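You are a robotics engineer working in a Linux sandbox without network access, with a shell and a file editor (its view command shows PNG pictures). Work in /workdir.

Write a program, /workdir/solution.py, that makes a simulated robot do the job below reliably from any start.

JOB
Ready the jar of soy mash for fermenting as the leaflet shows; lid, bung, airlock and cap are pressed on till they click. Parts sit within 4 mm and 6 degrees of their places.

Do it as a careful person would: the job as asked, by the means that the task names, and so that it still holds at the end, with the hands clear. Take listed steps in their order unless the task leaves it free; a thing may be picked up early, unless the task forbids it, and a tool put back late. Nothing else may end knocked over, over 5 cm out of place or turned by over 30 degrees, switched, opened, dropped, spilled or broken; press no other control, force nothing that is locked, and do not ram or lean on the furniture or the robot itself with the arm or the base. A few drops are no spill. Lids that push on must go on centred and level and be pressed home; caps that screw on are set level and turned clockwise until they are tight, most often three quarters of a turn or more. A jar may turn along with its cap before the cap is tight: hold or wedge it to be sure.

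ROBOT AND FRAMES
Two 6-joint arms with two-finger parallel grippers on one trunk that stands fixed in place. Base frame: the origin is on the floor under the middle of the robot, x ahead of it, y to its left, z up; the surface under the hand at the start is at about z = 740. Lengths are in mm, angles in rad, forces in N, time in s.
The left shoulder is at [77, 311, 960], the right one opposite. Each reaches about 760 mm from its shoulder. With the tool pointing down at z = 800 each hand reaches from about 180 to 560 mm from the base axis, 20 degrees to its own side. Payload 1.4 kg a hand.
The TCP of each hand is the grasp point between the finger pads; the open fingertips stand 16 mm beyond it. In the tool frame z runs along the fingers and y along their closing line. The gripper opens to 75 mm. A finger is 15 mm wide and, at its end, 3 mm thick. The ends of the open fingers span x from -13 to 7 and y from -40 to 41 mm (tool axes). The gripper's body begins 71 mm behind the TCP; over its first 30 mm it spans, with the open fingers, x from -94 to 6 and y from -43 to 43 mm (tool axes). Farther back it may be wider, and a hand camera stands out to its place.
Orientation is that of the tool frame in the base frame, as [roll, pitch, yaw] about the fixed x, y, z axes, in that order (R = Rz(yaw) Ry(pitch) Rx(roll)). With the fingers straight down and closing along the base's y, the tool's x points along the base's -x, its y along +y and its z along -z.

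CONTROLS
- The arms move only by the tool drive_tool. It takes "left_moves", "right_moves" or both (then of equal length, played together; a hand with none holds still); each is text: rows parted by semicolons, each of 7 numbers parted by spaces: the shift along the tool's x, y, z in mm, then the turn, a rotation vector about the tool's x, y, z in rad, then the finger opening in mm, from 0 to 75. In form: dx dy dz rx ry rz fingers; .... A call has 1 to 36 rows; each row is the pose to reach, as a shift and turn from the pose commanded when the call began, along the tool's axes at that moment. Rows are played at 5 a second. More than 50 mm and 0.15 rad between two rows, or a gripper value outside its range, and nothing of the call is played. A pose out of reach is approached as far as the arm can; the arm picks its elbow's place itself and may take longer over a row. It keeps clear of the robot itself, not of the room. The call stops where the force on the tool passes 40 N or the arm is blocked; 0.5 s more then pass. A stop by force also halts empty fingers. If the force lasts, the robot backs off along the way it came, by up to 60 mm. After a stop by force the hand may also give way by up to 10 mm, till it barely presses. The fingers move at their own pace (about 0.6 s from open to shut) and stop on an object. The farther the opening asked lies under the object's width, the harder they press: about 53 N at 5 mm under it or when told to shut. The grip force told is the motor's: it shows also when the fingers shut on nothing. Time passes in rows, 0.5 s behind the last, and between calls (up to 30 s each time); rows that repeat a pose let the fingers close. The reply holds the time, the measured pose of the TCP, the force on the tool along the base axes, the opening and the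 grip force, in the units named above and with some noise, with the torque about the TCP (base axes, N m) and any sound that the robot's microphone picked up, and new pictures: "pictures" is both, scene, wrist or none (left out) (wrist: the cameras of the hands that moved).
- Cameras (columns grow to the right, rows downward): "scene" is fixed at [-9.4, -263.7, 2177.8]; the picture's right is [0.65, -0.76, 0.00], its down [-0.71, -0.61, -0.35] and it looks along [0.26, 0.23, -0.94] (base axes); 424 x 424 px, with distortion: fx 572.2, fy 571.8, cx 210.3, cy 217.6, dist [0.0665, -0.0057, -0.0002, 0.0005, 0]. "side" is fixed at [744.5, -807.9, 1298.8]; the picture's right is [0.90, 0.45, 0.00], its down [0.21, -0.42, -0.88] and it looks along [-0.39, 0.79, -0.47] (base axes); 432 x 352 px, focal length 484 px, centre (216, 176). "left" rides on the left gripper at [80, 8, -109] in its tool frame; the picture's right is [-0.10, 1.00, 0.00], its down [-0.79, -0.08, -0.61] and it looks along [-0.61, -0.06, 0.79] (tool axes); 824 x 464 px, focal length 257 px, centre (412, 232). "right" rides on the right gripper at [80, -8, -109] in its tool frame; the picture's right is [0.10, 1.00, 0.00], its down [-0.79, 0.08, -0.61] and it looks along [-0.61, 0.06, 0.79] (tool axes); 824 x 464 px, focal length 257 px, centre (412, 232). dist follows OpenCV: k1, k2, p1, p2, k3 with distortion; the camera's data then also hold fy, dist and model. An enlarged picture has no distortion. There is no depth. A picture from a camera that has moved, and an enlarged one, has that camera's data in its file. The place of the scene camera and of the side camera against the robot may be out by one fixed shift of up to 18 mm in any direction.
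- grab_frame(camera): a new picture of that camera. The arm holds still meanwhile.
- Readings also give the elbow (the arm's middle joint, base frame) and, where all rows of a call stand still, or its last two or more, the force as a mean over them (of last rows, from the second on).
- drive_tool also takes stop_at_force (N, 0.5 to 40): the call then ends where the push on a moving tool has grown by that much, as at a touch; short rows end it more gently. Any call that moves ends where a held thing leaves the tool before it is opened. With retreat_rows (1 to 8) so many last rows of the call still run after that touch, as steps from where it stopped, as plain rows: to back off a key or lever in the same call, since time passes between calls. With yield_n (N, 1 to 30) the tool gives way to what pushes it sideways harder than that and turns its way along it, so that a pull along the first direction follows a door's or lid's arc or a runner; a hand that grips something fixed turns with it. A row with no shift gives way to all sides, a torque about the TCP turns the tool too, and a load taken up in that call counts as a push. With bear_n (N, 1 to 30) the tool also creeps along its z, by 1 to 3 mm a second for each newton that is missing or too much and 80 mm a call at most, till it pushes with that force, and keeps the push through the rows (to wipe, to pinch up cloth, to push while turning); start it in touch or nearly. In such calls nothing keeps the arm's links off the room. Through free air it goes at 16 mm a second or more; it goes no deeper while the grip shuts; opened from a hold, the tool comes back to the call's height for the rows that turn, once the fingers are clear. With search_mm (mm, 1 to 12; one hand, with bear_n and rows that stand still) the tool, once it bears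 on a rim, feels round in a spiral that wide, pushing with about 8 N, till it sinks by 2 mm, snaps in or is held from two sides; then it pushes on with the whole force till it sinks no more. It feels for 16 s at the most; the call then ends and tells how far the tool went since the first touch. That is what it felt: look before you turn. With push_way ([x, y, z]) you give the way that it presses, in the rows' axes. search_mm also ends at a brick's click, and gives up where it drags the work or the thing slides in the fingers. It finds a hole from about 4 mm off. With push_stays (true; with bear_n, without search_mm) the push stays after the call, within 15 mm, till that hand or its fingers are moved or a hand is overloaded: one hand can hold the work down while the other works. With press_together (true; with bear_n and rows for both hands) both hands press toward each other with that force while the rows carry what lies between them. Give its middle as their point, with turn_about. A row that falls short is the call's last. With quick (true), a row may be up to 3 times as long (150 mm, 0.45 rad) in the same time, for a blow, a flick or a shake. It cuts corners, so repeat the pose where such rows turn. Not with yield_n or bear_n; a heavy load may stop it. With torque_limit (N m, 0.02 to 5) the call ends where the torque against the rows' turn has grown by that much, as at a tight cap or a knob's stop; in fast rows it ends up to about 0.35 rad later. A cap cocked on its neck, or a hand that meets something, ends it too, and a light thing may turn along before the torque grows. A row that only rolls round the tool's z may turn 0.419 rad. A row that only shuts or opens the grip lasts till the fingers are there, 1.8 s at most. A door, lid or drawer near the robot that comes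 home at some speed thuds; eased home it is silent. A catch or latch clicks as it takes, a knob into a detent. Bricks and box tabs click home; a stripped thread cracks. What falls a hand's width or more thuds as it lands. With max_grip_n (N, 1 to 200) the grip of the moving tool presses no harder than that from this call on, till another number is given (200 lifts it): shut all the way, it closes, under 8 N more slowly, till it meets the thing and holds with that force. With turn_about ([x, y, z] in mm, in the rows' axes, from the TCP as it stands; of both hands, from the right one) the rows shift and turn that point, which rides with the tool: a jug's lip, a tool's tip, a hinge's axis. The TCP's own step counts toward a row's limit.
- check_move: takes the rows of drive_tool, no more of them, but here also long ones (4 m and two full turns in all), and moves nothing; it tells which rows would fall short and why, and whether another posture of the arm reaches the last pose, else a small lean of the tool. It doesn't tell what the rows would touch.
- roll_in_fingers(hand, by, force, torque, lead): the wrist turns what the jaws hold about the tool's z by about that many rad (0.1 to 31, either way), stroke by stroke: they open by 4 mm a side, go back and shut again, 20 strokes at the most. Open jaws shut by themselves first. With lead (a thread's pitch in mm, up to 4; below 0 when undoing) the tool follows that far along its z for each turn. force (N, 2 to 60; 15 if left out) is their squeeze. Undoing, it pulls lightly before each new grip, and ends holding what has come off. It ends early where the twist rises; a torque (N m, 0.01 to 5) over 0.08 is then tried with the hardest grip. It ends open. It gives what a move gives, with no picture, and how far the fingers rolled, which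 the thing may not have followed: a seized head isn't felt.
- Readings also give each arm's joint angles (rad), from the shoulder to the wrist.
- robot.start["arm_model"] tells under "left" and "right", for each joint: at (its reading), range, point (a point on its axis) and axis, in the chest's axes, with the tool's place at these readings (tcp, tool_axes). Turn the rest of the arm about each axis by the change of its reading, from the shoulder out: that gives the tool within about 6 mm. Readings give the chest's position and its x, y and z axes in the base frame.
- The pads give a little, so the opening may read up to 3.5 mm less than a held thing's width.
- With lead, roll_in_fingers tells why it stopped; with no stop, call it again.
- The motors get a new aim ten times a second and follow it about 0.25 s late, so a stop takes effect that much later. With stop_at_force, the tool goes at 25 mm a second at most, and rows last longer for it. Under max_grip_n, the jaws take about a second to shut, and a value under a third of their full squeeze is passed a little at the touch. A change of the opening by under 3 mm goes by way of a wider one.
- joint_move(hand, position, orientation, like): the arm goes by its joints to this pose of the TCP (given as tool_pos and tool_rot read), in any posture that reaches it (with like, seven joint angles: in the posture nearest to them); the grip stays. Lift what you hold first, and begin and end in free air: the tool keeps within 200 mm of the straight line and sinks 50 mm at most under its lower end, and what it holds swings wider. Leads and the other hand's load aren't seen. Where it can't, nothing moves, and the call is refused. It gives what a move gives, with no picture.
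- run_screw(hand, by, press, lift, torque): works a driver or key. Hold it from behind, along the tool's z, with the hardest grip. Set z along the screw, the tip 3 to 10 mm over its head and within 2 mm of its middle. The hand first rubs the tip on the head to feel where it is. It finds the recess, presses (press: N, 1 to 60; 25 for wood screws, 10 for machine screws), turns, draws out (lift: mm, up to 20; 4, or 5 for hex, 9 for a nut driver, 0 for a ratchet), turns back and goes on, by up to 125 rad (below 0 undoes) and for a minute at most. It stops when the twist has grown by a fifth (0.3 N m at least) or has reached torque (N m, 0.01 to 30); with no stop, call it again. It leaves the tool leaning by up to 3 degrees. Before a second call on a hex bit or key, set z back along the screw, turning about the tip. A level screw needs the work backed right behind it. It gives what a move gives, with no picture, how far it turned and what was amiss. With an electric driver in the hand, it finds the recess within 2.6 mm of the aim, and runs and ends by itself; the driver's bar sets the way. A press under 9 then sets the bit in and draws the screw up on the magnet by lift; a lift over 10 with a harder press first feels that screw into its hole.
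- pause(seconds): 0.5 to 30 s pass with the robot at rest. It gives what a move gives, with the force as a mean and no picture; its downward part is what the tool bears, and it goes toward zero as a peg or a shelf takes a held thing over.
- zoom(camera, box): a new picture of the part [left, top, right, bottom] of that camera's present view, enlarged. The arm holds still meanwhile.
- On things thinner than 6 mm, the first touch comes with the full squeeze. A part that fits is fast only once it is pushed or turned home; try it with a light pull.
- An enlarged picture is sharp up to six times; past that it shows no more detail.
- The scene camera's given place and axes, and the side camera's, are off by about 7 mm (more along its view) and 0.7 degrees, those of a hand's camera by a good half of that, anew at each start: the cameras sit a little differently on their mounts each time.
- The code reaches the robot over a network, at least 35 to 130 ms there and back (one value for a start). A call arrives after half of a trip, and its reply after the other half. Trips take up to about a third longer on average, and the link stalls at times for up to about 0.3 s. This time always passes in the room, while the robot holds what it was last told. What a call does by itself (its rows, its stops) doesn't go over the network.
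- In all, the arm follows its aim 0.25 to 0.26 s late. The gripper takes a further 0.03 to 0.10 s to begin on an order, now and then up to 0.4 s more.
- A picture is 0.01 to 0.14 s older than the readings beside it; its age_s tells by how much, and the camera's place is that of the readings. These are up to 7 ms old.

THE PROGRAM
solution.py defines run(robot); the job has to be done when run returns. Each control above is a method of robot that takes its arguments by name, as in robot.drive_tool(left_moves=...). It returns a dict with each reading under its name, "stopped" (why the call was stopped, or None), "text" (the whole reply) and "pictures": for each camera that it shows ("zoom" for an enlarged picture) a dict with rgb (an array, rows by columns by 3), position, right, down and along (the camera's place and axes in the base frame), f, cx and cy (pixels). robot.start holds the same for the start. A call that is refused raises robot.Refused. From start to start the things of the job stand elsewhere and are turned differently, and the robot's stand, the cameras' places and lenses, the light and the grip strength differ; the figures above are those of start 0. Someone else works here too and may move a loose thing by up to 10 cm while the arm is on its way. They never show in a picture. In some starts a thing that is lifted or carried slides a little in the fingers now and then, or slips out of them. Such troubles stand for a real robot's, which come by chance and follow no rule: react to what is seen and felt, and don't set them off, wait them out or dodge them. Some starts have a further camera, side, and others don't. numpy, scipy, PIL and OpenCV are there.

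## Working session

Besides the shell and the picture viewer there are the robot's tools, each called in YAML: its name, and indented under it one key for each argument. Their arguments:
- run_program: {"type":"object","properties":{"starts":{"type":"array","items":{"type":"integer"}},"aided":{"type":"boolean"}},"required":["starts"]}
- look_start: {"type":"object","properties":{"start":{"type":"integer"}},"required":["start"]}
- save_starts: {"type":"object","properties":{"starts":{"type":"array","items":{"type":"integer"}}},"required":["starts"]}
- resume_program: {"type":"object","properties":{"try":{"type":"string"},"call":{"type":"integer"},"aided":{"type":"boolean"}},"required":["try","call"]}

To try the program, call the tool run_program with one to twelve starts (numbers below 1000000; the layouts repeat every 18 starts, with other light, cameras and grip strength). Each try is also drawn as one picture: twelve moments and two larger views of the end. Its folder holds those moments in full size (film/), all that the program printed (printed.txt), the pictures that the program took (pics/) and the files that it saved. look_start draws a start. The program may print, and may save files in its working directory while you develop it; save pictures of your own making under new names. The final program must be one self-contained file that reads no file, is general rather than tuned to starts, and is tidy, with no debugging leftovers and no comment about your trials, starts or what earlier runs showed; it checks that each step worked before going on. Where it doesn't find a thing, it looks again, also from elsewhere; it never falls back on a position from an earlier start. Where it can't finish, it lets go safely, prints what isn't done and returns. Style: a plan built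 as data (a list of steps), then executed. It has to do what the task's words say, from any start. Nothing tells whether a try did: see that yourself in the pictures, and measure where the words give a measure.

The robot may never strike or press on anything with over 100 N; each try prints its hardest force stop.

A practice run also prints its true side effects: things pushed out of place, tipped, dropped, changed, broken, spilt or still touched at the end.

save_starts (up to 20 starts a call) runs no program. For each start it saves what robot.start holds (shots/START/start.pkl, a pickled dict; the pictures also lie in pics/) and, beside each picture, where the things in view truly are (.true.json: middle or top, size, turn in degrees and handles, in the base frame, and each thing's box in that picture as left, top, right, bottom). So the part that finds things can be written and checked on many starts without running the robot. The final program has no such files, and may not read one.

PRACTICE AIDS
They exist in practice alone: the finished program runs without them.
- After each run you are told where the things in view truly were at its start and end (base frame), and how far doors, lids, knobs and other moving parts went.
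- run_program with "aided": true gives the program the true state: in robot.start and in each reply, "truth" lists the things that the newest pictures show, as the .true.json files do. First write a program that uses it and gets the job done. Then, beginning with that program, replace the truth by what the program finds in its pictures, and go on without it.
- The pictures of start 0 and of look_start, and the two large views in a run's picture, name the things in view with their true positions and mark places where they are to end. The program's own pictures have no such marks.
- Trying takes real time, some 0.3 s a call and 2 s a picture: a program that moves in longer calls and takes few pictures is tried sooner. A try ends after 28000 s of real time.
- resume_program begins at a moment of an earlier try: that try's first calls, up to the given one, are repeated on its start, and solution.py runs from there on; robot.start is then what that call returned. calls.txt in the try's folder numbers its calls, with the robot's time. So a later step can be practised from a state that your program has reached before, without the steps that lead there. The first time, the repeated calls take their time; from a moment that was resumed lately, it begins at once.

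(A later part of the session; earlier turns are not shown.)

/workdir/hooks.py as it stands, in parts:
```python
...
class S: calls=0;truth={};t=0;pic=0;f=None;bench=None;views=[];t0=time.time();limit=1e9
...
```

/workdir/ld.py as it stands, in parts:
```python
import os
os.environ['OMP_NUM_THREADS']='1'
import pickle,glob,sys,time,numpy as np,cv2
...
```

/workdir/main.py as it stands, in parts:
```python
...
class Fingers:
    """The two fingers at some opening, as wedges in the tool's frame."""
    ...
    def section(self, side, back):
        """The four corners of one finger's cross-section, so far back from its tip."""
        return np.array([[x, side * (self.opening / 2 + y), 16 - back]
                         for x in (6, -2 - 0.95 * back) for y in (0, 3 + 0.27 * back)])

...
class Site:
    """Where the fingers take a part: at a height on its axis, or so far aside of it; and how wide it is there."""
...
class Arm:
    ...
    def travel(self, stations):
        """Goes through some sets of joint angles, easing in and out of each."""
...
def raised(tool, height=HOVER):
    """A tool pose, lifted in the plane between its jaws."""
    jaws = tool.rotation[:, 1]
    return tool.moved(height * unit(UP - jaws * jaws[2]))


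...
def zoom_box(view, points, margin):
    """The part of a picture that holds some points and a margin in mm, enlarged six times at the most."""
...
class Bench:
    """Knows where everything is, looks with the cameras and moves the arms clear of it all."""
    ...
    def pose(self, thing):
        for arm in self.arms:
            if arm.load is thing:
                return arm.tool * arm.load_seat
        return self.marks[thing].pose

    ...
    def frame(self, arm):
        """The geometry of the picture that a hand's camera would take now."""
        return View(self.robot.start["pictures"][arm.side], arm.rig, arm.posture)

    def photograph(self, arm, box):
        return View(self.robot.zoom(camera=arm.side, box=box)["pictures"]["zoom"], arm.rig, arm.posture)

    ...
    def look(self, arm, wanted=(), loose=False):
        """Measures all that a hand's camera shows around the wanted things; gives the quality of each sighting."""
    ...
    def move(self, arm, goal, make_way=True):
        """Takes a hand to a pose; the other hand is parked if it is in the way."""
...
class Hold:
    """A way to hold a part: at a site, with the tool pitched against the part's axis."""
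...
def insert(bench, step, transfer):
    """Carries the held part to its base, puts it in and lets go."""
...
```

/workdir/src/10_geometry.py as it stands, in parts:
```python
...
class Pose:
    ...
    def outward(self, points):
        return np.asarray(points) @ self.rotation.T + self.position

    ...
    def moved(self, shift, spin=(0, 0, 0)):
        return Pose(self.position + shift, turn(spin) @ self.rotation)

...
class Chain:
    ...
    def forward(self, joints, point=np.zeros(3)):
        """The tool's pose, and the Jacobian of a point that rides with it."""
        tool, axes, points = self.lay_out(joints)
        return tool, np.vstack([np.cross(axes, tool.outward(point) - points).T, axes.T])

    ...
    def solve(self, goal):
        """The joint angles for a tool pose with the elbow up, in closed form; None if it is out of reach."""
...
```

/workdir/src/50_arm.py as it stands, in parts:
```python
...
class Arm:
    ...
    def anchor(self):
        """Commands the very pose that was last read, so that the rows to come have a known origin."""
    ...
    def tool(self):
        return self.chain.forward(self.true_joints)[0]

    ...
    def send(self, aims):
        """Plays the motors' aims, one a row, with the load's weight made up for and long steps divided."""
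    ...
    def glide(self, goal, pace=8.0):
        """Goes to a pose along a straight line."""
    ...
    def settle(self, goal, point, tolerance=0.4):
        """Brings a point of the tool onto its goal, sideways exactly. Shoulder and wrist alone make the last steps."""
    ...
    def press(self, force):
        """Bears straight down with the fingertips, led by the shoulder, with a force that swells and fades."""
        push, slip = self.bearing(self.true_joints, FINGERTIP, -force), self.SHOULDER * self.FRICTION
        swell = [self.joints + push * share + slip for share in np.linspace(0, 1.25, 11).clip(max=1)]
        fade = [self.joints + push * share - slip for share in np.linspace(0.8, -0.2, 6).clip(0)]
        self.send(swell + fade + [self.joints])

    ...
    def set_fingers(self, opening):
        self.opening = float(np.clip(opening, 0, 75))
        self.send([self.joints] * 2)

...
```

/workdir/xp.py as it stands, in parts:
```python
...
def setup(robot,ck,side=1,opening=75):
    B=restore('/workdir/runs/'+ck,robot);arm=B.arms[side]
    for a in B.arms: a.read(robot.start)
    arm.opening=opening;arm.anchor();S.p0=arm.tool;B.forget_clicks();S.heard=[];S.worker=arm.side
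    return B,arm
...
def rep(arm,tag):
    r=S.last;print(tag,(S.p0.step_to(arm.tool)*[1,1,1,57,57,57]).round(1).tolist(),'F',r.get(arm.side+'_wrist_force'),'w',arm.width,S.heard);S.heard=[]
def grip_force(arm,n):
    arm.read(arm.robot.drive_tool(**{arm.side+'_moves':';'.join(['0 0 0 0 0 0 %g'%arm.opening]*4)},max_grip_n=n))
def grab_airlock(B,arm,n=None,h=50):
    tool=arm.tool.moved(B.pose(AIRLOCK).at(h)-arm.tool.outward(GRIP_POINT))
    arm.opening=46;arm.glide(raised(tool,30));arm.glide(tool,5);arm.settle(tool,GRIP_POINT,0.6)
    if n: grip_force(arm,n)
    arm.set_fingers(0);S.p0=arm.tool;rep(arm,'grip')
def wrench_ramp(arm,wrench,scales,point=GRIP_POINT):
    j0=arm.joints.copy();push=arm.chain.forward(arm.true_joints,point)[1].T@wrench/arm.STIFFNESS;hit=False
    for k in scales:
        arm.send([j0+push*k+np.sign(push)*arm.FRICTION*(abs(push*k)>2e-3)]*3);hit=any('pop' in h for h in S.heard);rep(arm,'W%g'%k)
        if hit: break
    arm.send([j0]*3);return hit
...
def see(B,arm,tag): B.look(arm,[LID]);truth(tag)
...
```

resume_program:
  try: "047_start189"
  call: 305
  aided: true

```text
start 189: the program ran to its end; ended at 760 s after 73 calls; force stops 0; side effects: none; picture: runs/051_start189/film.png
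truly, at the start (base frame, mm): mash jar middle [560.0, 33.0, 800.0], turned -99.0 degrees; pressing plate middle [609.0, 441.0, 769.0], turned 25.0 degrees; stoneware weight middle [465.0, 364.0, 758.0], turned -89.0 degrees; stoneware weight middle [467.0, 274.0, 758.0], turned -89.0 degrees; sealing ring middle [564.0, 196.0, 754.0], turned -89.0 degrees; airlock float middle [660.0, -331.0, 754.0], turned -11.0 degrees; dial thermometer middle [347.0, -229.0, 750.0], turned 54.0 degrees; jar lid middle [572.0, -156.0, 765.0], turned 81.0 degrees; bored bung middle [488.0, -250.0, 761.0], turned 140.0 degrees; airlock middle [373.0, -117.0, 773.0], turned -27.0 degrees; airlock cap middle [490.0, -330.0, 757.0], turned 129.0 degrees; weight board middle [527.0, 271.0, 745.0], turned -89.0 degrees; airlock board middle [533.0, -210.0, 765.0], turned -90.0 degrees
truly, at the end (base frame, mm): mash jar middle [562.0, 34.0, 800.0], turned -99.0 degrees; pressing plate middle [564.0, 52.0, 829.0], turned -35.0 degrees; stoneware weight middle [565.0, 51.0, 819.0], turned -132.0 degrees; stoneware weight middle [564.0, 52.0, 835.0], turned -117.0 degrees; sealing ring middle [565.0, 51.0, 844.0], turned -110.0 degrees; airlock float middle [660.0, -331.0, 754.0], turned -11.0 degrees; dial thermometer middle [347.0, -229.0, 750.0], turned 54.0 degrees; jar lid middle [565.0, 51.0, 865.0], turned 107.0 degrees; bored bung middle [678.0, 123.0, 757.0], turned -65.0 degrees; airlock middle [656.0, 112.0, 757.0], turned 115.0 degrees; airlock cap middle [490.0, -330.0, 757.0], turned 129.0 degrees; weight board middle [527.0, 271.0, 745.0], turned -89.0 degrees; airlock board middle [533.0, -210.0, 765.0], turned -90.0 degrees; jar leaflet middle [794.0, 115.0, 873.0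], turned -87.0 degrees
over [-0.4, -0.1, -1.4, -0.0, 0.4, 0.2] F [1.6, 0.4, 0.0] w 0.2 []
dip [-0.3, -0.3, -4.0, -0.1, 0.6, 0.2] F [-4.5, -1.9, 0.4] w 0.2 []
press4 [0.3, -0.5, -4.8, -0.2, 0.6, 0.1] F [0.0, -0.7, 0.6] w 0.2 ['snap, pop']
up [0.9, -1.4, 29.1, -0.3, 0.8, 0.1] F [-5.1, -4.0, -1.9] w 74.9 []
grip [0.0, 0.0, 0.0, 0.0, 0.0, 0.0] F [-1.2, 0.2, -0.3] w 32.6 []
lifted [-1.3, -0.5, 9.2, -0.3, 0.4, 0.1] F [-0.3, -0.7, -1.0] w 32.6 []
released [-1.5, -0.4, 51.8, -0.2, 0.2, 0.1] F [-2.2, -2.5, -1.7] w 74.6 []
over [-0.3, -0.5, 0.4, 0.3, -0.0, 0.1] F [-3.9, -2.6, -1.6] w 0.0 []
dip [-0.2, -0.6, -4.5, 0.0, 0.3, 0.2] F [-5.0, -4.4, 0.4] w 0.0 []
press7 [0.6, -2.1, -2.6, -0.0, 0.2, -0.1] F [0.1, -0.1, -0.3] w 0.0 []
up [-0.2, -1.9, 33.2, -0.1, 0.2, 0.1] F [0.1, -0.8, -0.9] w 75.3 []
home [('jar lid', 865.0, 0), ('ed bung', 881.0, 0), ('airlock', 905.0, 0)]
calls 340
[('bung', [-0.1, -0.3, 19.3]), ('airlock', [-0.3, -0.4, 21.5]), ('lid', [0.0, 0.0, 0.0])]
at2.5 [0.2, -0.3, 0.1, -0.2, 0.1, 0.4] F [0.4, 0.8, -0.1] w 45.9 []
pinch [-0.0, 0.1, 0.4, -0.2, 0.1, 0.6] F [-0.1, 1.2, 0.6] w 0.1 ['thud']
press5 [-0.2, 0.8, -1.5, -0.3, 0.3, 0.6] F [1.2, -0.3, -0.8] w 0.1 []
press10 [-0.4, 0.5, -1.2, -0.4, 0.3, 0.7] F [1.2, 1.3, 1.4] w 0.1 []
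open [-0.2, 0.3, -1.0, -0.4, 0.3, 0.7] F [1.3, 0.0, 0.3] w 45.8 []
after [('jar lid', 865.0, 0), ('ed bung', 757.0, 90), ('airlock', 757.0, 90)]
at1.5 [-1.5, -1.6, 0.3, -0.4, 0.2, 0.4] F [0.8, -0.4, -0.9] w 45.8 []
pinch [-1.3, -1.8, 0.2, -0.3, 0.3, 0.4] F [0.0, 1.0, -1.1] w 0.2 []
press5 [-1.3, -2.0, 0.1, -0.4, 0.2, 0.3] F [0.0, -0.3, 0.1] w 0.2 []
press10 [-1.1, -2.5, -0.3, -0.4, 0.0, 0.4] F [0.3, -0.3, 0.5] w 0.2 []
open [-0.9, -2.6, -0.5, -0.4, 0.0, 0.3] F [-0.7, 0.0, -0.1] w 45.8 []
after [('jar lid', 865.0, 0), ('ed bung', 757.0, 90), ('airlock', 757.0, 90)]
at0.7 [-2.2, -1.8, 0.7, -0.4, 0.0, 0.8] F [0.2, -0.7, -0.3] w 45.8 []
pinch [-2.1, -2.0, 1.0, -0.3, -0.0, 0.8] F [0.4, 0.4, 0.4] w 0.3 []
press5 [-1.5, -2.4, 0.4, -0.3, -0.1, 0.7] F [0.1, -0.7, 0.8] w 0.3 []
press10 [-1.9, -1.9, 0.5, -0.3, -0.2, 0.8] F [0.0, 0.0, -0.6] w 0.3 []
open [-2.2, -1.8, 1.0, -0.3, -0.3, 0.8] F [0.7, -0.4, 0.0] w 46.1 []
after [('jar lid', 865.0, 0), ('ed bung', 757.0, 90), ('airlock', 757.0, 90)]
back [-34.1, -24.5, 5.9, -0.1, 0.4, 0.1] F [-0.5, -0.7, -0.2] w 46.1 []
```

```bash
cd /workdir
cat >> xp.py <<'EOF'
def hover(B,arm,height=58,h=3):
    top=B.pose(AIRLOCK).at(height);over=arm.tool.moved(top+h*UP-arm.tool.outward(FINGERTIP))
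    arm.set_fingers(0);arm.glide(over.moved(18*UP));arm.settle(over.moved(15*UP),FINGERTIP,1.5);arm.glide(over,4);arm.settle(over,FINGERTIP,0.6);S.p0=over.moved(-h*UP);rep(arm,'over')
EOF
cat > solution.py <<'EOF'
import sys,os
os.environ['OMP_NUM_THREADS']='1'
sys.path.insert(0,'/workdir')
from xp import *
def run(robot):
    B,arm=setup(robot,'047_start189/ck7.pkl')
    hover(B,arm,h=4);q0=arm.joints.copy()
    rate=-arm.chain.forward(arm.true_joints,FINGERTIP)[1][2]@arm.SHOULDER
    q0+=arm.SHOULDER*(arm.tool.position[2]-S.p0.position[2]-3)/rate
    for d in 2,3.5,5,6.5,8,10,12,15,19:
        arm.send([q0+arm.SHOULDER*(d/rate+arm.FRICTION)]*2+[q0]);rep(arm,'tap%g'%d)
        arm.send([q0-arm.SHOULDER*arm.FRICTION]*2+[q0]);print('    up %.1f'%(arm.tool.position[2]-S.p0.position[2]))
        if B.clicked: break
    arm.glide(raised(arm.tool,35),6);see(B,arm,'end')
EOF
```

```text
(no output)
```

resume_program:
  try: "047_start189"
  call: 305
  aided: true

```text
start 189: the program ran to its end; ended at 671 s after 27 calls; force stops 0; side effects: none; picture: runs/052_start189/film.png
truly, at the start (base frame, mm): mash jar middle [560.0, 33.0, 800.0], turned -99.0 degrees; pressing plate middle [609.0, 441.0, 769.0], turned 25.0 degrees; stoneware weight middle [465.0, 364.0, 758.0], turned -89.0 degrees; stoneware weight middle [467.0, 274.0, 758.0], turned -89.0 degrees; sealing ring middle [564.0, 196.0, 754.0], turned -89.0 degrees; airlock float middle [660.0, -331.0, 754.0], turned -11.0 degrees; dial thermometer middle [347.0, -229.0, 750.0], turned 54.0 degrees; jar lid middle [572.0, -156.0, 765.0], turned 81.0 degrees; bored bung middle [488.0, -250.0, 761.0], turned 140.0 degrees; airlock middle [373.0, -117.0, 773.0], turned -27.0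 degrees; airlock cap middle [490.0, -330.0, 757.0], turned 129.0 degrees; weight board middle [527.0, 271.0, 745.0], turned -89.0 degrees; airlock board middle [533.0, -210.0, 765.0], turned -90.0 degrees
truly, at the end (base frame, mm): mash jar middle [560.0, 33.0, 800.0], turned -99.0 degrees; pressing plate middle [562.0, 50.0, 829.0], turned -35.0 degrees; stoneware weight middle [563.0, 50.0, 819.0], turned -133.0 degrees; stoneware weight middle [562.0, 51.0, 835.0], turned -117.0 degrees; sealing ring middle [562.0, 49.0, 844.0], turned -110.0 degrees; airlock float middle [660.0, -331.0, 754.0], turned -11.0 degrees; dial thermometer middle [347.0, -229.0, 750.0], turned 54.0 degrees; jar lid middle [563.0, 50.0, 865.0], turned 107.0 degrees; bored bung middle [563.0, 50.0, 881.0], turned 165.0 degrees; airlock middle [563.0, 50.0, 905.0], turned -20.0 degrees; airlock cap middle [490.0, -330.0, 757.0], turned 129.0 degrees; weight board middle [527.0, 271.0, 745.0], turned -89.0 degrees; jar leaflet middle [793.0, 114.0, 873.0], turned -87.0 degrees; airlock board middle [533.0, -210.0, 765.0], turned -90.0 degrees
over [-0.1, 0.3, 2.4, 0.1, 0.2, 0.1] F [-1.2, -1.3, -0.2] w 0.2 []
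tap2 [-0.0, 0.3, 0.3, -0.1, 0.4, 0.2] F [3.5, 1.9, 0.4] w 0.2 []
    up 0.2
tap3.5 [0.7, -0.3, 0.3, 0.0, 0.3, 0.2] F [1.8, 2.1, -0.9] w 0.2 []
    up -1.0
tap5 [0.8, -0.4, -0.8, -0.1, 0.5, 0.2] F [-1.9, -1.6, -0.4] w 0.2 []
    up -1.2
tap6.5 [-0.4, -0.5, -0.2, -0.3, 0.6, 0.1] F [0.3, -0.4, -0.2] w 0.2 []
    up 0.2
tap8 [0.1, 0.0, -0.6, -0.3, 0.5, 0.1] F [0.5, 0.0, -0.4] w 0.2 []
    up -0.8
tap10 [-0.3, -0.4, -1.0, -0.3, 0.6, 0.1] F [-1.8, -2.8, -1.6] w 0.2 []
    up -0.3
tap12 [0.5, 1.1, -1.0, -0.2, 0.5, 0.1] F [-3.4, -3.7, -1.6] w 0.2 []
    up -0.9
tap15 [1.5, 0.7, -1.0, -0.0, 0.3, 0.1] F [2.6, 2.2, 1.0] w 0.2 []
    up 0.1
tap19 [0.6, 1.3, -2.6, -0.1, 0.2, 0.1] F [-4.1, -3.2, -1.5] w 0.2 ['snap']
    up -1.3
end [('jar lid', 865.0, 0), ('ed bung', 881.0, 0), ('airlock', 905.0, 0)]
```

```bash
cd /workdir
cat > solution.py <<'EOF'
import sys,os
os.environ['OMP_NUM_THREADS']='1'
sys.path.insert(0,'/workdir')
from xp import *
def run(robot):
    B,arm=setup(robot,'047_start189/ck7.pkl')
    grab_airlock(B,arm,1.5,h=38);G=1.5;print(S.last['right_finger_force'])
    for f in 1.5,2,2.5,3,3.5,4,4.5,5,6,7:
        z=arm.tool.position[2]
        try: arm.press(f)
        except Setback as e: print(e);arm.anchor()
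        rep(arm,'G%g press%g'%(G,f))
        if B.clicked or arm.tool.position[2]<S.p0.position[2]-9: break
        if z-arm.tool.position[2]>1.5: G+=0.75;grip_force(arm,G)
    arm.set_fingers(50);rep(arm,'open');arm.glide(raised(arm.tool,50),6);see(B,arm,'end')
EOF
```

```text
(no output)
```

resume_program:
  try: "047_start189"
  call: 305
  aided: true

```text
start 189: the program ran to its end; ended at 666 s after 14 calls; force stops 0; side effects: none; picture: runs/053_start189/film.png
truly, at the start (base frame, mm): mash jar middle [560.0, 33.0, 800.0], turned -99.0 degrees; pressing plate middle [609.0, 441.0, 769.0], turned 25.0 degrees; stoneware weight middle [465.0, 364.0, 758.0], turned -89.0 degrees; stoneware weight middle [467.0, 274.0, 758.0], turned -89.0 degrees; sealing ring middle [564.0, 196.0, 754.0], turned -89.0 degrees; airlock float middle [660.0, -331.0, 754.0], turned -11.0 degrees; dial thermometer middle [347.0, -229.0, 750.0], turned 54.0 degrees; jar lid middle [572.0, -156.0, 765.0], turned 81.0 degrees; bored bung middle [488.0, -250.0, 761.0], turned 140.0 degrees; airlock middle [373.0, -117.0, 773.0], turned -27.0 degrees; airlock cap middle [490.0, -330.0, 757.0], turned 129.0 degrees; weight board middle [527.0, 271.0, 745.0], turned -89.0 degrees; airlock board middle [533.0, -210.0, 765.0], turned -90.0 degrees
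truly, at the end (base frame, mm): mash jar middle [560.0, 33.0, 800.0], turned -99.0 degrees; pressing plate middle [562.0, 50.0, 829.0], turned -35.0 degrees; stoneware weight middle [563.0, 50.0, 819.0], turned -133.0 degrees; stoneware weight middle [562.0, 51.0, 835.0], turned -117.0 degrees; sealing ring middle [562.0, 49.0, 844.0], turned -110.0 degrees; airlock float middle [660.0, -331.0, 754.0], turned -11.0 degrees; dial thermometer middle [347.0, -229.0, 750.0], turned 54.0 degrees; jar lid middle [563.0, 50.0, 865.0], turned 107.0 degrees; bored bung middle [563.0, 50.0, 881.0], turned 165.0 degrees; airlock middle [563.0, 50.0, 905.0], turned -20.0 degrees; airlock cap middle [490.0, -330.0, 757.0], turned 129.0 degrees; weight board middle [527.0, 271.0, 745.0], turned -89.0 degrees; jar leaflet middle [793.0, 114.0, 873.0], turned -87.0 degrees; airlock board middle [533.0, -210.0, 765.0], turned -90.0 degrees
grip [0.0, 0.0, 0.0, 0.0, 0.0, 0.0] F [1.2, 0.3, 0.3] w 33.7 []
2.6
G1.5 press1.5 [-0.3, 0.9, -0.2, 0.0, 0.0, 0.1] F [3.3, 3.5, 0.8] w 33.4 []
G1.5 press2 [0.0, 0.9, -0.5, 0.0, -0.1, 0.1] F [0.9, 1.2, -0.6] w 33.4 []
G1.5 press2.5 [-0.1, 0.7, -1.7, -0.1, -0.0, 0.1] F [-3.2, -2.2, 0.2] w 33.4 ['snap']
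open [0.1, 0.5, -1.7, -0.1, -0.0, 0.1] F [-2.3, -1.7, -0.6] w 50.8 []
end [('jar lid', 865.0, 0), ('ed bung', 881.0, 0), ('airlock', 905.0, 0)]
```

```bash
cd /workdir; cat >> xp.py <<'EOF'
def weak_trial(robot,G,h,forces,off=(0,0,0),after=None):
    B,arm=setup(robot,'047_start189/ck7.pkl')
    B.marks[AIRLOCK].pose=B.pose(AIRLOCK).moved(np.array(off,float))
    grab_airlock(B,arm,G,h=h);print(S.last['right_finger_force'])
    for f in forces:
        try: arm.press(f)
        except Setback as e: print(e);arm.anchor()
        rep(arm,'G%g press%g'%(G,f))
        if B.clicked: break
    if after: after(B,arm)
    arm.set_fingers(50);rep(arm,'open')
EOF
cat > solution.py <<'EOF'
import sys,os
os.environ['OMP_NUM_THREADS']='1'
sys.path.insert(0,'/workdir')
from xp import *
def after(B,arm):
    for f in 4,5,6,7,8,10:
        arm.press(f);rep(arm,'press%g'%f)
        if arm.tool.position[2]<S.p0.position[2]-6: break
def run(robot): weak_trial(robot,1.5,52,(2,2.5,3,3.5,4,5),(0.6,-0.8,0),after)
EOF
```

```text
(no output)
```

resume_program:
  try: "047_start189"
  call: 305
  aided: true

```text
start 189: the program ran to its end; ended at 667 s after 11 calls; force stops 0; side effects: none; picture: runs/054_start189/film.png
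truly, at the start (base frame, mm): mash jar middle [560.0, 33.0, 800.0], turned -99.0 degrees; pressing plate middle [609.0, 441.0, 769.0], turned 25.0 degrees; stoneware weight middle [465.0, 364.0, 758.0], turned -89.0 degrees; stoneware weight middle [467.0, 274.0, 758.0], turned -89.0 degrees; sealing ring middle [564.0, 196.0, 754.0], turned -89.0 degrees; airlock float middle [660.0, -331.0, 754.0], turned -11.0 degrees; dial thermometer middle [347.0, -229.0, 750.0], turned 54.0 degrees; jar lid middle [572.0, -156.0, 765.0], turned 81.0 degrees; bored bung middle [488.0, -250.0, 761.0], turned 140.0 degrees; airlock middle [373.0, -117.0, 773.0], turned -27.0 degrees; airlock cap middle [490.0, -330.0, 757.0], turned 129.0 degrees; weight board middle [527.0, 271.0, 745.0], turned -89.0 degrees; airlock board middle [533.0, -210.0, 765.0], turned -90.0 degrees
truly, at the end (base frame, mm): mash jar middle [560.0, 33.0, 800.0], turned -99.0 degrees; pressing plate middle [562.0, 50.0, 829.0], turned -35.0 degrees; stoneware weight middle [563.0, 50.0, 819.0], turned -133.0 degrees; stoneware weight middle [562.0, 51.0, 835.0], turned -117.0 degrees; sealing ring middle [562.0, 49.0, 844.0], turned -110.0 degrees; airlock float middle [660.0, -331.0, 754.0], turned -11.0 degrees; dial thermometer middle [347.0, -229.0, 750.0], turned 54.0 degrees; jar lid middle [563.0, 50.0, 865.0], turned 107.0 degrees; bored bung middle [562.0, 49.0, 881.0], turned 164.0 degrees; airlock middle [562.0, 49.0, 905.0], turned -21.0 degrees; airlock cap middle [490.0, -330.0, 757.0], turned 129.0 degrees; weight board middle [527.0, 271.0, 745.0], turned -89.0 degrees; jar leaflet middle [793.0, 114.0, 873.0], turned -87.0 degrees; airlock board middle [533.0, -210.0, 765.0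], turned -90.0 degrees
grip [0.0, 0.0, 0.0, 0.0, 0.0, 0.0] F [2.6, 2.5, 0.4] w 33.2 []
2.9
G1.5 press2 [-0.1, 0.4, -0.4, -0.1, -0.0, -0.1] F [-0.1, -0.1, 1.4] w 33.3 []
G1.5 press2.5 [-0.3, 0.2, 0.0, -0.1, -0.0, -0.1] F [2.0, 1.8, 0.0] w 33.3 []
G1.5 press3 [-0.9, 0.9, -2.0, -0.2, 0.2, -0.0] F [-0.7, 0.3, 1.4] w 33.3 ['snap, pop']
press4 [-1.0, 1.5, -3.0, -0.2, 0.2, 0.1] F [-2.5, -1.2, 0.0] w 33.3 []
press5 [-1.9, 0.2, -8.2, -0.7, 0.8, 0.2] F [-2.3, -1.4, -1.0] w 33.3 []
open [-1.7, -0.6, -8.5, -0.7, 0.8, 0.1] F [1.5, 1.1, 0.4] w 50.4 []
```

```bash
cd /workdir; cat >> xp.py <<'EOF'
def level_trial(robot,G,h,forces,off=(0,0,0),roll=0,pitch=90,after=None):
    B,arm=setup(robot,'047_start189/ck7.pkl')
    tool=Hold(Site(h,34),pitch*DEGREE).tool(B.pose(AIRLOCK).moved(2*UP),36*DEGREE);tool=tool.moved(tool.rotation@off,tool.axis*roll*DEGREE)
    B.move(arm,raised(tool,30));arm.opening=48;arm.glide(tool,5);arm.settle(tool,GRIP_POINT,0.6)
    grip_force(arm,G);S.p0=tool;rep(arm,'at');arm.set_fingers(0);rep(arm,'grip')
    for f in forces:
        try: arm.press(f)
        except Setback as e: print(e);arm.anchor()
        rep(arm,'G%g press%g'%(G,f))
        if B.clicked: break
    if after: after(B,arm)
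    arm.set_fingers(50);rep(arm,'open')
EOF
cat > solution.py <<'EOF'
import sys,os
os.environ['OMP_NUM_THREADS']='1'
sys.path.insert(0,'/workdir')
from xp import *
def after(B,arm):
    B.look(arm.partner,[AIRLOCK]);wrench_ramp(arm,np.r_[arm.tool.rotation[:,1],0,0,0],(2,3,4,5,6))
def run(robot): level_trial(robot,1.5,23,(2.5,3.5,4.5),(0,1.5,0),2,after=after)
EOF
```

```text
(no output)
```

resume_program:
  try: "047_start189"
  call: 305
  aided: true

```text
start 189: the program ran to its end; ended at 669 s after 15 calls; force stops 0; side effects: none; picture: runs/055_start189/film.png
truly, at the start (base frame, mm): mash jar middle [560.0, 33.0, 800.0], turned -99.0 degrees; pressing plate middle [609.0, 441.0, 769.0], turned 25.0 degrees; stoneware weight middle [465.0, 364.0, 758.0], turned -89.0 degrees; stoneware weight middle [467.0, 274.0, 758.0], turned -89.0 degrees; sealing ring middle [564.0, 196.0, 754.0], turned -89.0 degrees; airlock float middle [660.0, -331.0, 754.0], turned -11.0 degrees; dial thermometer middle [347.0, -229.0, 750.0], turned 54.0 degrees; jar lid middle [572.0, -156.0, 765.0], turned 81.0 degrees; bored bung middle [488.0, -250.0, 761.0], turned 140.0 degrees; airlock middle [373.0, -117.0, 773.0], turned -27.0 degrees; airlock cap middle [490.0, -330.0, 757.0], turned 129.0 degrees; weight board middle [527.0, 271.0, 745.0], turned -89.0 degrees; airlock board middle [533.0, -210.0, 765.0], turned -90.0 degrees
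truly, at the end (base frame, mm): mash jar middle [550.0, 47.0, 800.0], turned -95.0 degrees; pressing plate middle [551.0, 64.0, 829.0], turned -31.0 degrees; stoneware weight middle [552.0, 64.0, 819.0], turned -129.0 degrees; stoneware weight middle [551.0, 65.0, 835.0], turned -114.0 degrees; sealing ring middle [551.0, 63.0, 844.0], turned -107.0 degrees; airlock float middle [660.0, -331.0, 754.0], turned -11.0 degrees; dial thermometer middle [347.0, -229.0, 750.0], turned 54.0 degrees; jar lid middle [552.0, 64.0, 865.0], turned 111.0 degrees; bored bung middle [552.0, 64.0, 881.0], turned 168.0 degrees; airlock middle [552.0, 64.0, 905.0], turned -16.0 degrees; airlock cap middle [490.0, -330.0, 757.0], turned 129.0 degrees; weight board middle [527.0, 271.0, 745.0], turned -89.0 degrees; jar leaflet middle [793.0, 114.0, 873.0], turned -87.0 degrees; airlock board middle [533.0, -210.0, 765.0], turned -90.0 degrees
at [-0.4, -0.3, -1.5, -0.1, 0.3, -0.1] F [0.9, -0.7, -0.8] w 48.0 []
grip [-0.2, -0.5, -1.4, -0.1, 0.4, -0.1] F [0.3, 0.0, 0.5] w 34.8 []
G1.5 press2.5 [-0.3, -0.4, -1.6, -0.0, 0.3, -0.2] F [0.5, 0.4, 0.4] w 33.6 []
G1.5 press3.5 [0.0, -0.6, -2.4, -0.1, 0.4, -0.1] F [1.6, 1.3, 0.7] w 33.6 ['snap']
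W2 [-1.7, 1.9, -2.4, -0.0, 0.4, 0.3] F [1.4, -1.8, -0.3] w 33.6 []
W3 [-1.8, 2.4, -2.3, 0.0, 0.4, 0.4] F [1.7, -2.8, -0.6] w 33.6 []
W4 [-2.3, 3.0, -2.2, 0.0, 0.4, 0.5] F [2.6, -2.1, -1.3] w 33.6 []
W5 [-3.3, 4.8, -1.8, 0.1, 0.4, 1.0] F [2.6, -2.3, -0.9] w 33.6 []
W6 [-12.2, 16.6, -1.9, 0.2, 0.4, 4.0] F [3.0, -2.3, -0.4] w 33.6 []
open [-8.5, 11.4, -2.6, 0.0, 0.4, 3.0] F [-0.1, -0.8, 0.3] w 49.5 []
```

```bash
cd /workdir; cat > t34.py <<'EOF'
# planar model of the impact after a snap
import numpy as np
from scipy.optimize import fsolve
def run(reach,pitch,F=3.0,gap=1.0e-3,kz=1.5e4,kx=4e3,H=0.07,mu=1.0,z=-0.02,lead=(1,0,0)):
    L=np.array([.264,.252,.261]);a3=-np.pi/2+np.radians(pitch-11)
    w=np.array([reach,z])-L[2]*np.array([np.cos(a3),np.sin(a3)]);r=np.hypot(*w)
    if r>L[0]+L[1]-.004: return None
    e=np.arccos((r*r-L[0]**2-L[1]**2)/2/L[0]/L[1]);a1=np.arctan2(w[1],w[0])+np.arctan2(L[1]*np.sin(e),L[0]+L[1]*np.cos(e))
    A=np.array([a1,a1-e,a3]);U=np.c_[np.cos(A),np.sin(A)];P=np.vstack([[0,0],np.cumsum(U*L[:,None],0)])
    def J(p,n): return np.array([[-(p-P[i])[1],(p-P[i])[0]] if i<n else [0,0] for i in range(3)]).T
    M=np.diag([.032,.032,.002])
    for n,s,m in (1,.5,1.47),(2,.5,.98),(3,.2,.47),(3,.35,.4),(3,.6,.55):
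        j=J(P[n-1]+U[n-1]*L[n-1]*s,n);M+=m*j.T@j
    Jt=J(P[3],3);kp=np.array([80,80,10.]);kd=np.array([5,5,1.5]);fr=np.array([1.12,.8,.09])
    tau0=Jt.T@[0,-F];tau0=tau0+np.sign(tau0)*fr*np.array(lead)
    q=np.zeros(3);v=np.zeros(3);dt=1e-4;anchor=None;out=[]
    for i in range(3000):
        x=Jt@q;xv=Jt@v;f=np.zeros(2)
        if x[1]<-gap:
            f[1]=max(kz*(-gap-x[1]-0.004*xv[1]),0)
            if anchor is None: anchor=x[0]
            f[0]=kx*(anchor-x[0]-0.004*xv[0])
            if abs(f[0])>mu*f[1]: f[0]=np.sign(f[0])*mu*f[1];anchor=x[0]+f[0]/kx
        else: anchor=None
        D=np.diag(kd+fr/np.maximum(abs(v),2e-3))
        v=np.linalg.solve(M+dt*D,M@v+dt*(tau0-kp*q+Jt.T@f));q+=dt*v;out.append(f)
    o=np.array(out);return o[:,1].max(),-o[:,0].max(),-o[:,0].min()
for kx in 1e3,8e3:
  for reach in .50,.585:
    print('kx',kx,'reach',reach)
    for lead in (1,0,0),(1,1,1),(0,0,1):
      print('  lead',lead,' | '.join('%d: N%.1f %.1f..%.1f'%(p,*r) for p in(22,30,36,48,65,80,88) for r in [run(reach,p,kx=kx,lead=lead)] if r))
EOF
python3 t34.py
```

```text
kx 1000.0 reach 0.5
  lead (1, 0, 0) 22: N7.9 -0.0..0.4 | 30: N7.3 -0.1..0.5 | 36: N6.9 -0.1..0.5 | 48: N6.4 -0.2..0.4 | 65: N6.3 -0.1..0.3 | 80: N6.0 -0.1..0.1 | 88: N5.9 -0.1..0.1
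  lead (1, 1, 1) 22: N8.2 -0.2..0.2 | 30: N8.0 -0.2..0.3 | 36: N7.9 -0.3..0.3 | 48: N7.6 -0.2..0.2 | 65: N7.0 -0.2..0.1 | 80: N6.5 -0.2..-0.0 | 88: N6.4 -0.1..-0.0
  lead (0, 0, 1) 22: N2.8 -0.1..-0.0 | 30: N3.3 -0.3..-0.0 | 36: N3.7 -0.3..-0.0 | 48: N4.6 -0.3..-0.0 | 65: N5.3 -0.2..-0.0 | 80: N5.7 -0.2..-0.0 | 88: N5.9 -0.1..-0.0
kx 1000.0 reach 0.585
  lead (1, 0, 0) 48: N6.7 -0.2..0.4 | 65: N6.3 -0.1..0.3 | 80: N6.0 -0.1..0.2 | 88: N5.8 -0.1..0.1
  lead (1, 1, 1) 48: N7.6 -0.2..0.3 | 65: N7.0 -0.2..0.1 | 80: N6.5 -0.1..-0.0 | 88: N6.4 -0.1..-0.0
  lead (0, 0, 1) 48: N4.7 -0.3..-0.0 | 65: N5.3 -0.2..-0.0 | 80: N5.7 -0.1..-0.0 | 88: N5.8 -0.1..-0.0
kx 8000.0 reach 0.5
  lead (1, 0, 0) 22: N8.0 -0.4..1.1 | 30: N7.3 -0.7..1.3 | 36: N6.8 -1.0..1.4 | 48: N6.1 -1.2..1.5 | 65: N6.0 -1.1..1.5 | 80: N5.9 -0.8..1.0 | 88: N5.8 -0.5..0.6
  lead (1, 1, 1) 22: N7.9 -1.1..0.5 | 30: N7.4 -1.4..0.9 | 36: N7.2 -1.6..1.0 | 48: N6.8 -1.6..1.0 | 65: N6.5 -1.4..0.7 | 80: N6.3 -1.1..-0.0 | 88: N6.3 -1.0..-0.0
  lead (0, 0, 1) 22: N2.7 -0.7..-0.0 | 30: N2.7 -1.3..-0.0 | 36: N2.9 -1.7..-0.0 | 48: N3.6 -2.0..-0.0 | 65: N4.7 -1.7..-0.0 | 80: N5.6 -1.2..-0.0 | 88: N5.8 -0.8..-0.0
kx 8000.0 reach 0.585
  lead (1, 0, 0) 48: N6.4 -1.1..1.7 | 65: N6.0 -1.1..1.7 | 80: N5.9 -0.8..1.2 | 88: N5.8 -0.5..0.8
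  lead (1, 1, 1) 48: N7.0 -1.6..1.1 | 65: N6.5 -1.4..0.9 | 80: N6.3 -1.0..0.2 | 88: N6.2 -0.8..-0.0
  lead (0, 0, 1) 48: N3.9 -1.9..-0.0 | 65: N4.8 -1.7..-0.0 | 80: N5.5 -1.1..-0.0 | 88: N5.8 -0.7..-0.0
```

```bash
cd /workdir; cat > solution.py <<'EOF'
import sys,os
os.environ['OMP_NUM_THREADS']='1'
sys.path.insert(0,'/workdir')
import pickle
from main import *
def run(robot):
    B=Bench(robot);out=[]
    for arm in B.arms:
        pics=[]
        for pose in arm.lookouts:
            arm.travel([arm.chain.solve(pose)])
            tips=arm.tool.outward(np.vstack([Fingers(arm.width).section(side,0) for side in (1,-1)]))
            v=B.photograph(arm,zoom_box(B.frame(arm),tips,20));pics.append((cv2.imencode('.png',v.rgb)[1],v.focal,v.centre,arm.width))
        arm.travel([arm.chain.solve(arm.parking)])
        out.append((arm.side,arm.rig.seat,pics))
    pickle.dump(out,open('tips.pkl','wb'))
EOF
sed -n '/^class View/,/^class Match/p' src/20_vision.py | sed -n '14,75p'; grep -n "^def " src/10_geometry.py src/20_vision.py
```

```text
    def project(self, points):
        local = self.pose.inward(points)
        depth = np.maximum(local[..., 2], 1e-3)
        return local[..., :2] / depth[..., None] * self.focal + self.centre, depth

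    def ray(self, pixels):
        """The directions of pixels, scaled to a depth of one."""
        flat = (np.asarray(pixels) - self.centre) / self.focal
        return np.concatenate([flat, np.ones_like(flat[..., :1])], -1) @ self.pose.rotation.T

    def at_height(self, pixels, height):
        ray = self.ray(pixels)
        return self.pose.position + ray * ((height - self.pose.position[2]) / ray[..., 2])[..., None]

    def grain(self, point):
        """The size of a pixel at a point."""
        return max(self.project(point)[1], 30) / self.focal

    def sample(self, pixels):
        grid = pixels.reshape(len(pixels), -1, 2).astype(np.float32)
        colours = cv2.remap(self.rgb, grid, None, cv2.INTER_LINEAR, borderMode=cv2.BORDER_REPLICATE)
        return colours.reshape(pixels.shape[:-1] + (3,)).astype(np.float32)

    def shows(self, points):
        pixels, depth = self.project(points)
        shown = (pixels > 3).all(1) & (pixels < self.size - 4).all(1) & (depth > 20)
        for body, pose in self.screens:
            shown[shown] = ~body.hides(pose.inward(self.pose.position), pose.inward(points[shown]))
        return shown

    def edges(self, shape, pose, spacing):
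        """A body's edges in this picture: their points, pixels, normals and weights."""
        step = max(spacing * self.grain(pose.at(shape.middle)), shape.radius / 25)
        points, tangents, contour = shape.edges(pose.inward(self.pose.position), step)
        points = pose.outward(points)
        shown = self.shows(points)
        points, tangents = points[shown], tangents[shown] @ pose.rotation.T
        pixels, depth = self.project(points)
        along = self.project(points + 0.1 * tangents)[0] - pixels
        weights = np.minimum(length(along) * depth / (0.1 * self.focal), 1) * np.where(contour[shown], 1, 0.3)
        return points, pixels, unit(along)[:, ::-1] * [-1, 1], weights

    def nearest_edges(self, pixels, normals, reach):
        """How far along each normal the picture's most likely edge lies, and how clear that is (0 to 1)."""
        pace = max(0.5, reach / 12)
        across = np.arange(-int(reach / pace) - 4, int(reach / pace) + 5) * pace
        along = np.linspace(-1, 1, 5)[:, None] * max(2, reach / 4) * (normals[:, None, ::-1] * [1, -1])
        profiles = self.sample((pixels[:, None] + across[:, None] * normals[:, None])[:, :, None] + along[:, None])
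        blur = max(0.9 / pace, 1.0)
        contrast = length(gaussian_filter1d(profiles.mean(2), blur, axis=1, order=1)) * blur * 2.5
        left, peak, right = contrast[:, :-2], contrast[:, 1:-1], contrast[:, 2:]
        offsets = across[1:-1] + pace * np.clip(0.5 * (left - right) / np.minimum(left - 2 * peak + right, -1e-6), -0.5, 0.5)
        clarity = ((peak >= left) & (peak > right) & (abs(offsets) <= reach)) * peak ** 2 / (peak ** 2 + 20 ** 2)
        best = np.arange(len(pixels)), np.argmax(clarity * np.sqrt(peak) * np.exp(-1.4 * (offsets / reach) ** 2), 1)
        return offsets[best], clarity[best]


@dataclass
class Match:
src/10_geometry.py:28:def length(vector):
src/10_geometry.py:32:def unit(vector):
src/10_geometry.py:36:def skew(v):
src/10_geometry.py:40:def turn(vector):
src/10_geometry.py:45:def turn_vector(matrix):
src/10_geometry.py:49:def angle_about(axis, start, end):
src/10_geometry.py:53:def swing(start, end):
src/10_geometry.py:61:def heading(angle):
src/10_geometry.py:65:def all_round(count):
src/10_geometry.py:120:def tool_rotation(azimuth, pitch):
src/20_vision.py:210:def best_of(matches):
src/20_vision.py:214:def misfit(pose, other):
src/20_vision.py:219:def fit_edges(view, shape, start, depth, tilt):
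src/20_vision.py:255:def slide_outlines(view, shape, poses, radius, likeness=None):
src/20_vision.py:295:def most_promising(results, count):
src/20_vision.py:304:def turned(shape, pose, axis):
src/20_vision.py:309:def resting(shape, place, axis, floor):
src/20_vision.py:315:def set_down(view, shape, pose, floor):
src/20_vision.py:322:def tilted_axes(tilts, count):
src/20_vision.py:328:def find_shape(view, shape, guess, radius, depth, tilt):
src/20_vision.py:340:def find_resting(view, shape, place, tilts, floor):
src/20_vision.py:352:def find_fingertips(view, tool, opening):
```

run_program:
  starts: [184,191,183,190]
  aided: true

```text
start 184: the program ran to its end; ended at 38 s after 16 calls; force stops 0; side effects: none; picture: runs/056_start184/film.png
truly, at the start (base frame, mm): mash jar middle [552.0, -57.0, 800.0], turned -102.0 degrees; pressing plate middle [609.0, 242.0, 773.0], turned 85.0 degrees; stoneware weight middle [473.0, 285.0, 758.0], turned -90.0 degrees; stoneware weight middle [473.0, 195.0, 758.0], turned -90.0 degrees; sealing ring middle [568.0, 115.0, 754.0], turned -90.0 degrees; airlock float middle [457.0, -195.0, 764.0], turned -6.0 degrees; dial thermometer middle [409.0, -334.0, 756.0], turned 15.0 degrees; jar lid middle [591.0, -233.0, 765.0], turned -129.0 degrees; bored bung middle [368.0, -276.0, 751.0], turned -67.0 degrees; airlock middle [522.0, -415.0, 783.0], turned -136.0 degrees; airlock cap middle [445.0, -362.0, 757.0], turned 121.0 degrees; weight board middle [533.0, 190.0, 745.0], turned -90.0 degrees; gift box left lid wing middle [284.0, 96.0, 581.0], turned to 0.0 degrees (shut 90.0, open 0.0); airlock board middle [534.0, -312.0, 765.0], turned -90.0 degrees
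truly, at the end (base frame, mm): mash jar middle [552.0, -57.0, 800.0], turned -102.0 degrees; pressing plate middle [609.0, 242.0, 773.0], turned 85.0 degrees; stoneware weight middle [473.0, 285.0, 758.0], turned -90.0 degrees; stoneware weight middle [473.0, 195.0, 758.0], turned -90.0 degrees; sealing ring middle [568.0, 115.0, 754.0], turned -90.0 degrees; airlock float middle [457.0, -195.0, 764.0], turned -6.0 degrees; dial thermometer middle [409.0, -334.0, 756.0], turned 15.0 degrees; jar lid middle [591.0, -233.0, 765.0], turned -129.0 degrees; bored bung middle [368.0, -276.0, 751.0], turned -67.0 degrees; airlock middle [522.0, -415.0, 783.0], turned -136.0 degrees; airlock cap middle [445.0, -362.0, 757.0], turned 121.0 degrees; airlock board middle [534.0, -312.0, 765.0], turned -90.0 degrees; weight board middle [533.0, 190.0, 745.0], turned -90.0 degrees
truly, parts that move: gift box left lid wing turns from 90 (shut) to 0 (open) degrees: 0 at the start, 0 to 0 on the way, 0 at the end

start 191: the program ran to its end; ended at 36 s after 16 calls; force stops 0; side effects: none; picture: runs/056_start191/film.png
truly, at the start (base frame, mm): mash jar middle [566.0, 31.0, 800.0], turned -93.0 degrees; pressing plate middle [637.0, 407.0, 771.0], turned -81.0 degrees; stoneware weight middle [466.0, 377.0, 758.0], turned -90.0 degrees; stoneware weight middle [466.0, 287.0, 758.0], turned -90.0 degrees; sealing ring middle [562.0, 208.0, 754.0], turned -90.0 degrees; airlock float middle [378.0, -216.0, 754.0], turned 81.0 degrees; dial thermometer middle [412.0, -359.0, 750.0], turned -171.0 degrees; jar lid middle [482.0, -212.0, 765.0], turned -163.0 degrees; bored bung middle [380.0, -171.0, 751.0], turned -175.0 degrees; airlock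 middle [596.0, -341.0, 783.0], turned -43.0 degrees; airlock cap middle [659.0, -255.0, 747.0], turned -9.0 degrees; weight board middle [526.0, 283.0, 745.0], turned -90.0 degrees; airlock board middle [513.0, -209.0, 765.0], turned -90.0 degrees
truly, at the end (base frame, mm): mash jar middle [566.0, 31.0, 800.0], turned -93.0 degrees; pressing plate middle [637.0, 407.0, 771.0], turned -81.0 degrees; stoneware weight middle [466.0, 377.0, 758.0], turned -90.0 degrees; stoneware weight middle [466.0, 287.0, 758.0], turned -90.0 degrees; sealing ring middle [562.0, 208.0, 754.0], turned -90.0 degrees; airlock float middle [378.0, -216.0, 754.0], turned 81.0 degrees; dial thermometer middle [412.0, -359.0, 750.0], turned -171.0 degrees; jar lid middle [482.0, -212.0, 765.0], turned -163.0 degrees; bored bung middle [380.0, -171.0, 751.0], turned -175.0 degrees; airlock middle [596.0, -341.0, 783.0], turned -43.0 degrees; airlock cap middle [659.0, -255.0, 747.0], turned -9.0 degrees; weight board middle [526.0, 283.0, 745.0], turned -90.0 degrees; airlock board middle [513.0, -209.0, 765.0], turned -90.0 degrees

start 183: the program ran to its end; ended at 35 s after 16 calls; force stops 0; side effects: none; picture: runs/056_start183/film.png
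truly, at the start (base frame, mm): mash jar middle [554.0, 52.0, 800.0], turned -83.0 degrees; pressing plate middle [676.0, 345.0, 763.0], turned 27.0 degrees; stoneware weight middle [473.0, 385.0, 758.0], turned -90.0 degrees; stoneware weight middle [473.0, 295.0, 758.0], turned -90.0 degrees; sealing ring middle [568.0, 215.0, 754.0], turned -90.0 degrees; airlock float middle [464.0, -41.0, 754.0], turned 8.0 degrees; dial thermometer middle [623.0, -342.0, 766.0], turned 174.0 degrees; jar lid middle [614.0, -125.0, 765.0], turned 91.0 degrees; bored bung middle [460.0, -213.0, 761.0], turned -100.0 degrees; airlock middle [399.0, -134.0, 773.0], turned 116.0 degrees; airlock cap middle [396.0, -312.0, 747.0], turned 179.0 degrees; weight board middle [533.0, 290.0, 745.0], turned -90.0 degrees
truly, at the end (base frame, mm): mash jar middle [554.0, 52.0, 800.0], turned -83.0 degrees; pressing plate middle [676.0, 345.0, 763.0], turned 27.0 degrees; stoneware weight middle [473.0, 385.0, 758.0], turned -90.0 degrees; stoneware weight middle [473.0, 295.0, 758.0], turned -90.0 degrees; sealing ring middle [568.0, 215.0, 754.0], turned -90.0 degrees; airlock float middle [464.0, -41.0, 754.0], turned 8.0 degrees; dial thermometer middle [623.0, -342.0, 766.0], turned 174.0 degrees; jar lid middle [614.0, -125.0, 765.0], turned 91.0 degrees; bored bung middle [460.0, -213.0, 761.0], turned -100.0 degrees; airlock middle [399.0, -134.0, 773.0], turned 116.0 degrees; airlock cap middle [396.0, -312.0, 747.0], turned 179.0 degrees; weight board middle [533.0, 290.0, 745.0], turned -90.0 degrees; airlock board middle [533.0, -210.0, 765.0], turned -90.0 degrees

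start 190: the program ran to its end; ended at 36 s after 16 calls; force stops 0; side effects: none; picture: runs/056_start190/film.png
truly, at the start (base frame, mm): mash jar middle [519.0, 40.0, 800.0], turned 64.0 degrees; pressing plate middle [611.0, 422.0, 769.0], turned 101.0 degrees; stoneware weight middle [423.0, 385.0, 758.0], turned -90.0 degrees; stoneware weight middle [423.0, 295.0, 758.0], turned -90.0 degrees; sealing ring middle [518.0, 215.0, 754.0], turned -90.0 degrees; airlock float middle [397.0, -361.0, 754.0], turned 150.0 degrees; dial thermometer middle [231.0, -136.0, 774.0], turned -81.0 degrees; jar lid middle [503.0, -126.0, 765.0], turned -87.0 degrees; bored bung middle [383.0, -116.0, 761.0], turned -173.0 degrees; airlock middle [461.0, -325.0, 783.0], turned -82.0 degrees; airlock cap middle [372.0, -287.0, 755.0], turned -20.0 degrees; weight board middle [483.0, 290.0, 745.0], turned -90.0 degrees; airlock board middle [469.0, -207.0, 765.0], turned -87.0 degrees
truly, at the end (base frame, mm): mash jar middle [519.0, 40.0, 800.0], turned 64.0 degrees; pressing plate middle [611.0, 422.0, 769.0], turned 101.0 degrees; stoneware weight middle [423.0, 385.0, 758.0], turned -90.0 degrees; stoneware weight middle [423.0, 295.0, 758.0], turned -90.0 degrees; sealing ring middle [518.0, 215.0, 754.0], turned -90.0 degrees; airlock float middle [397.0, -361.0, 754.0], turned 150.0 degrees; dial thermometer middle [231.0, -136.0, 774.0], turned -81.0 degrees; jar lid middle [503.0, -126.0, 765.0], turned -87.0 degrees; bored bung middle [383.0, -116.0, 761.0], turned -173.0 degrees; airlock middle [461.0, -325.0, 783.0], turned -82.0 degrees; airlock cap middle [372.0, -287.0, 755.0], turned -20.0 degrees; weight board middle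 [483.0, 290.0, 745.0], turned -90.0 degrees; airlock board middle [469.0, -207.0, 765.0], turned -87.0 degrees
```

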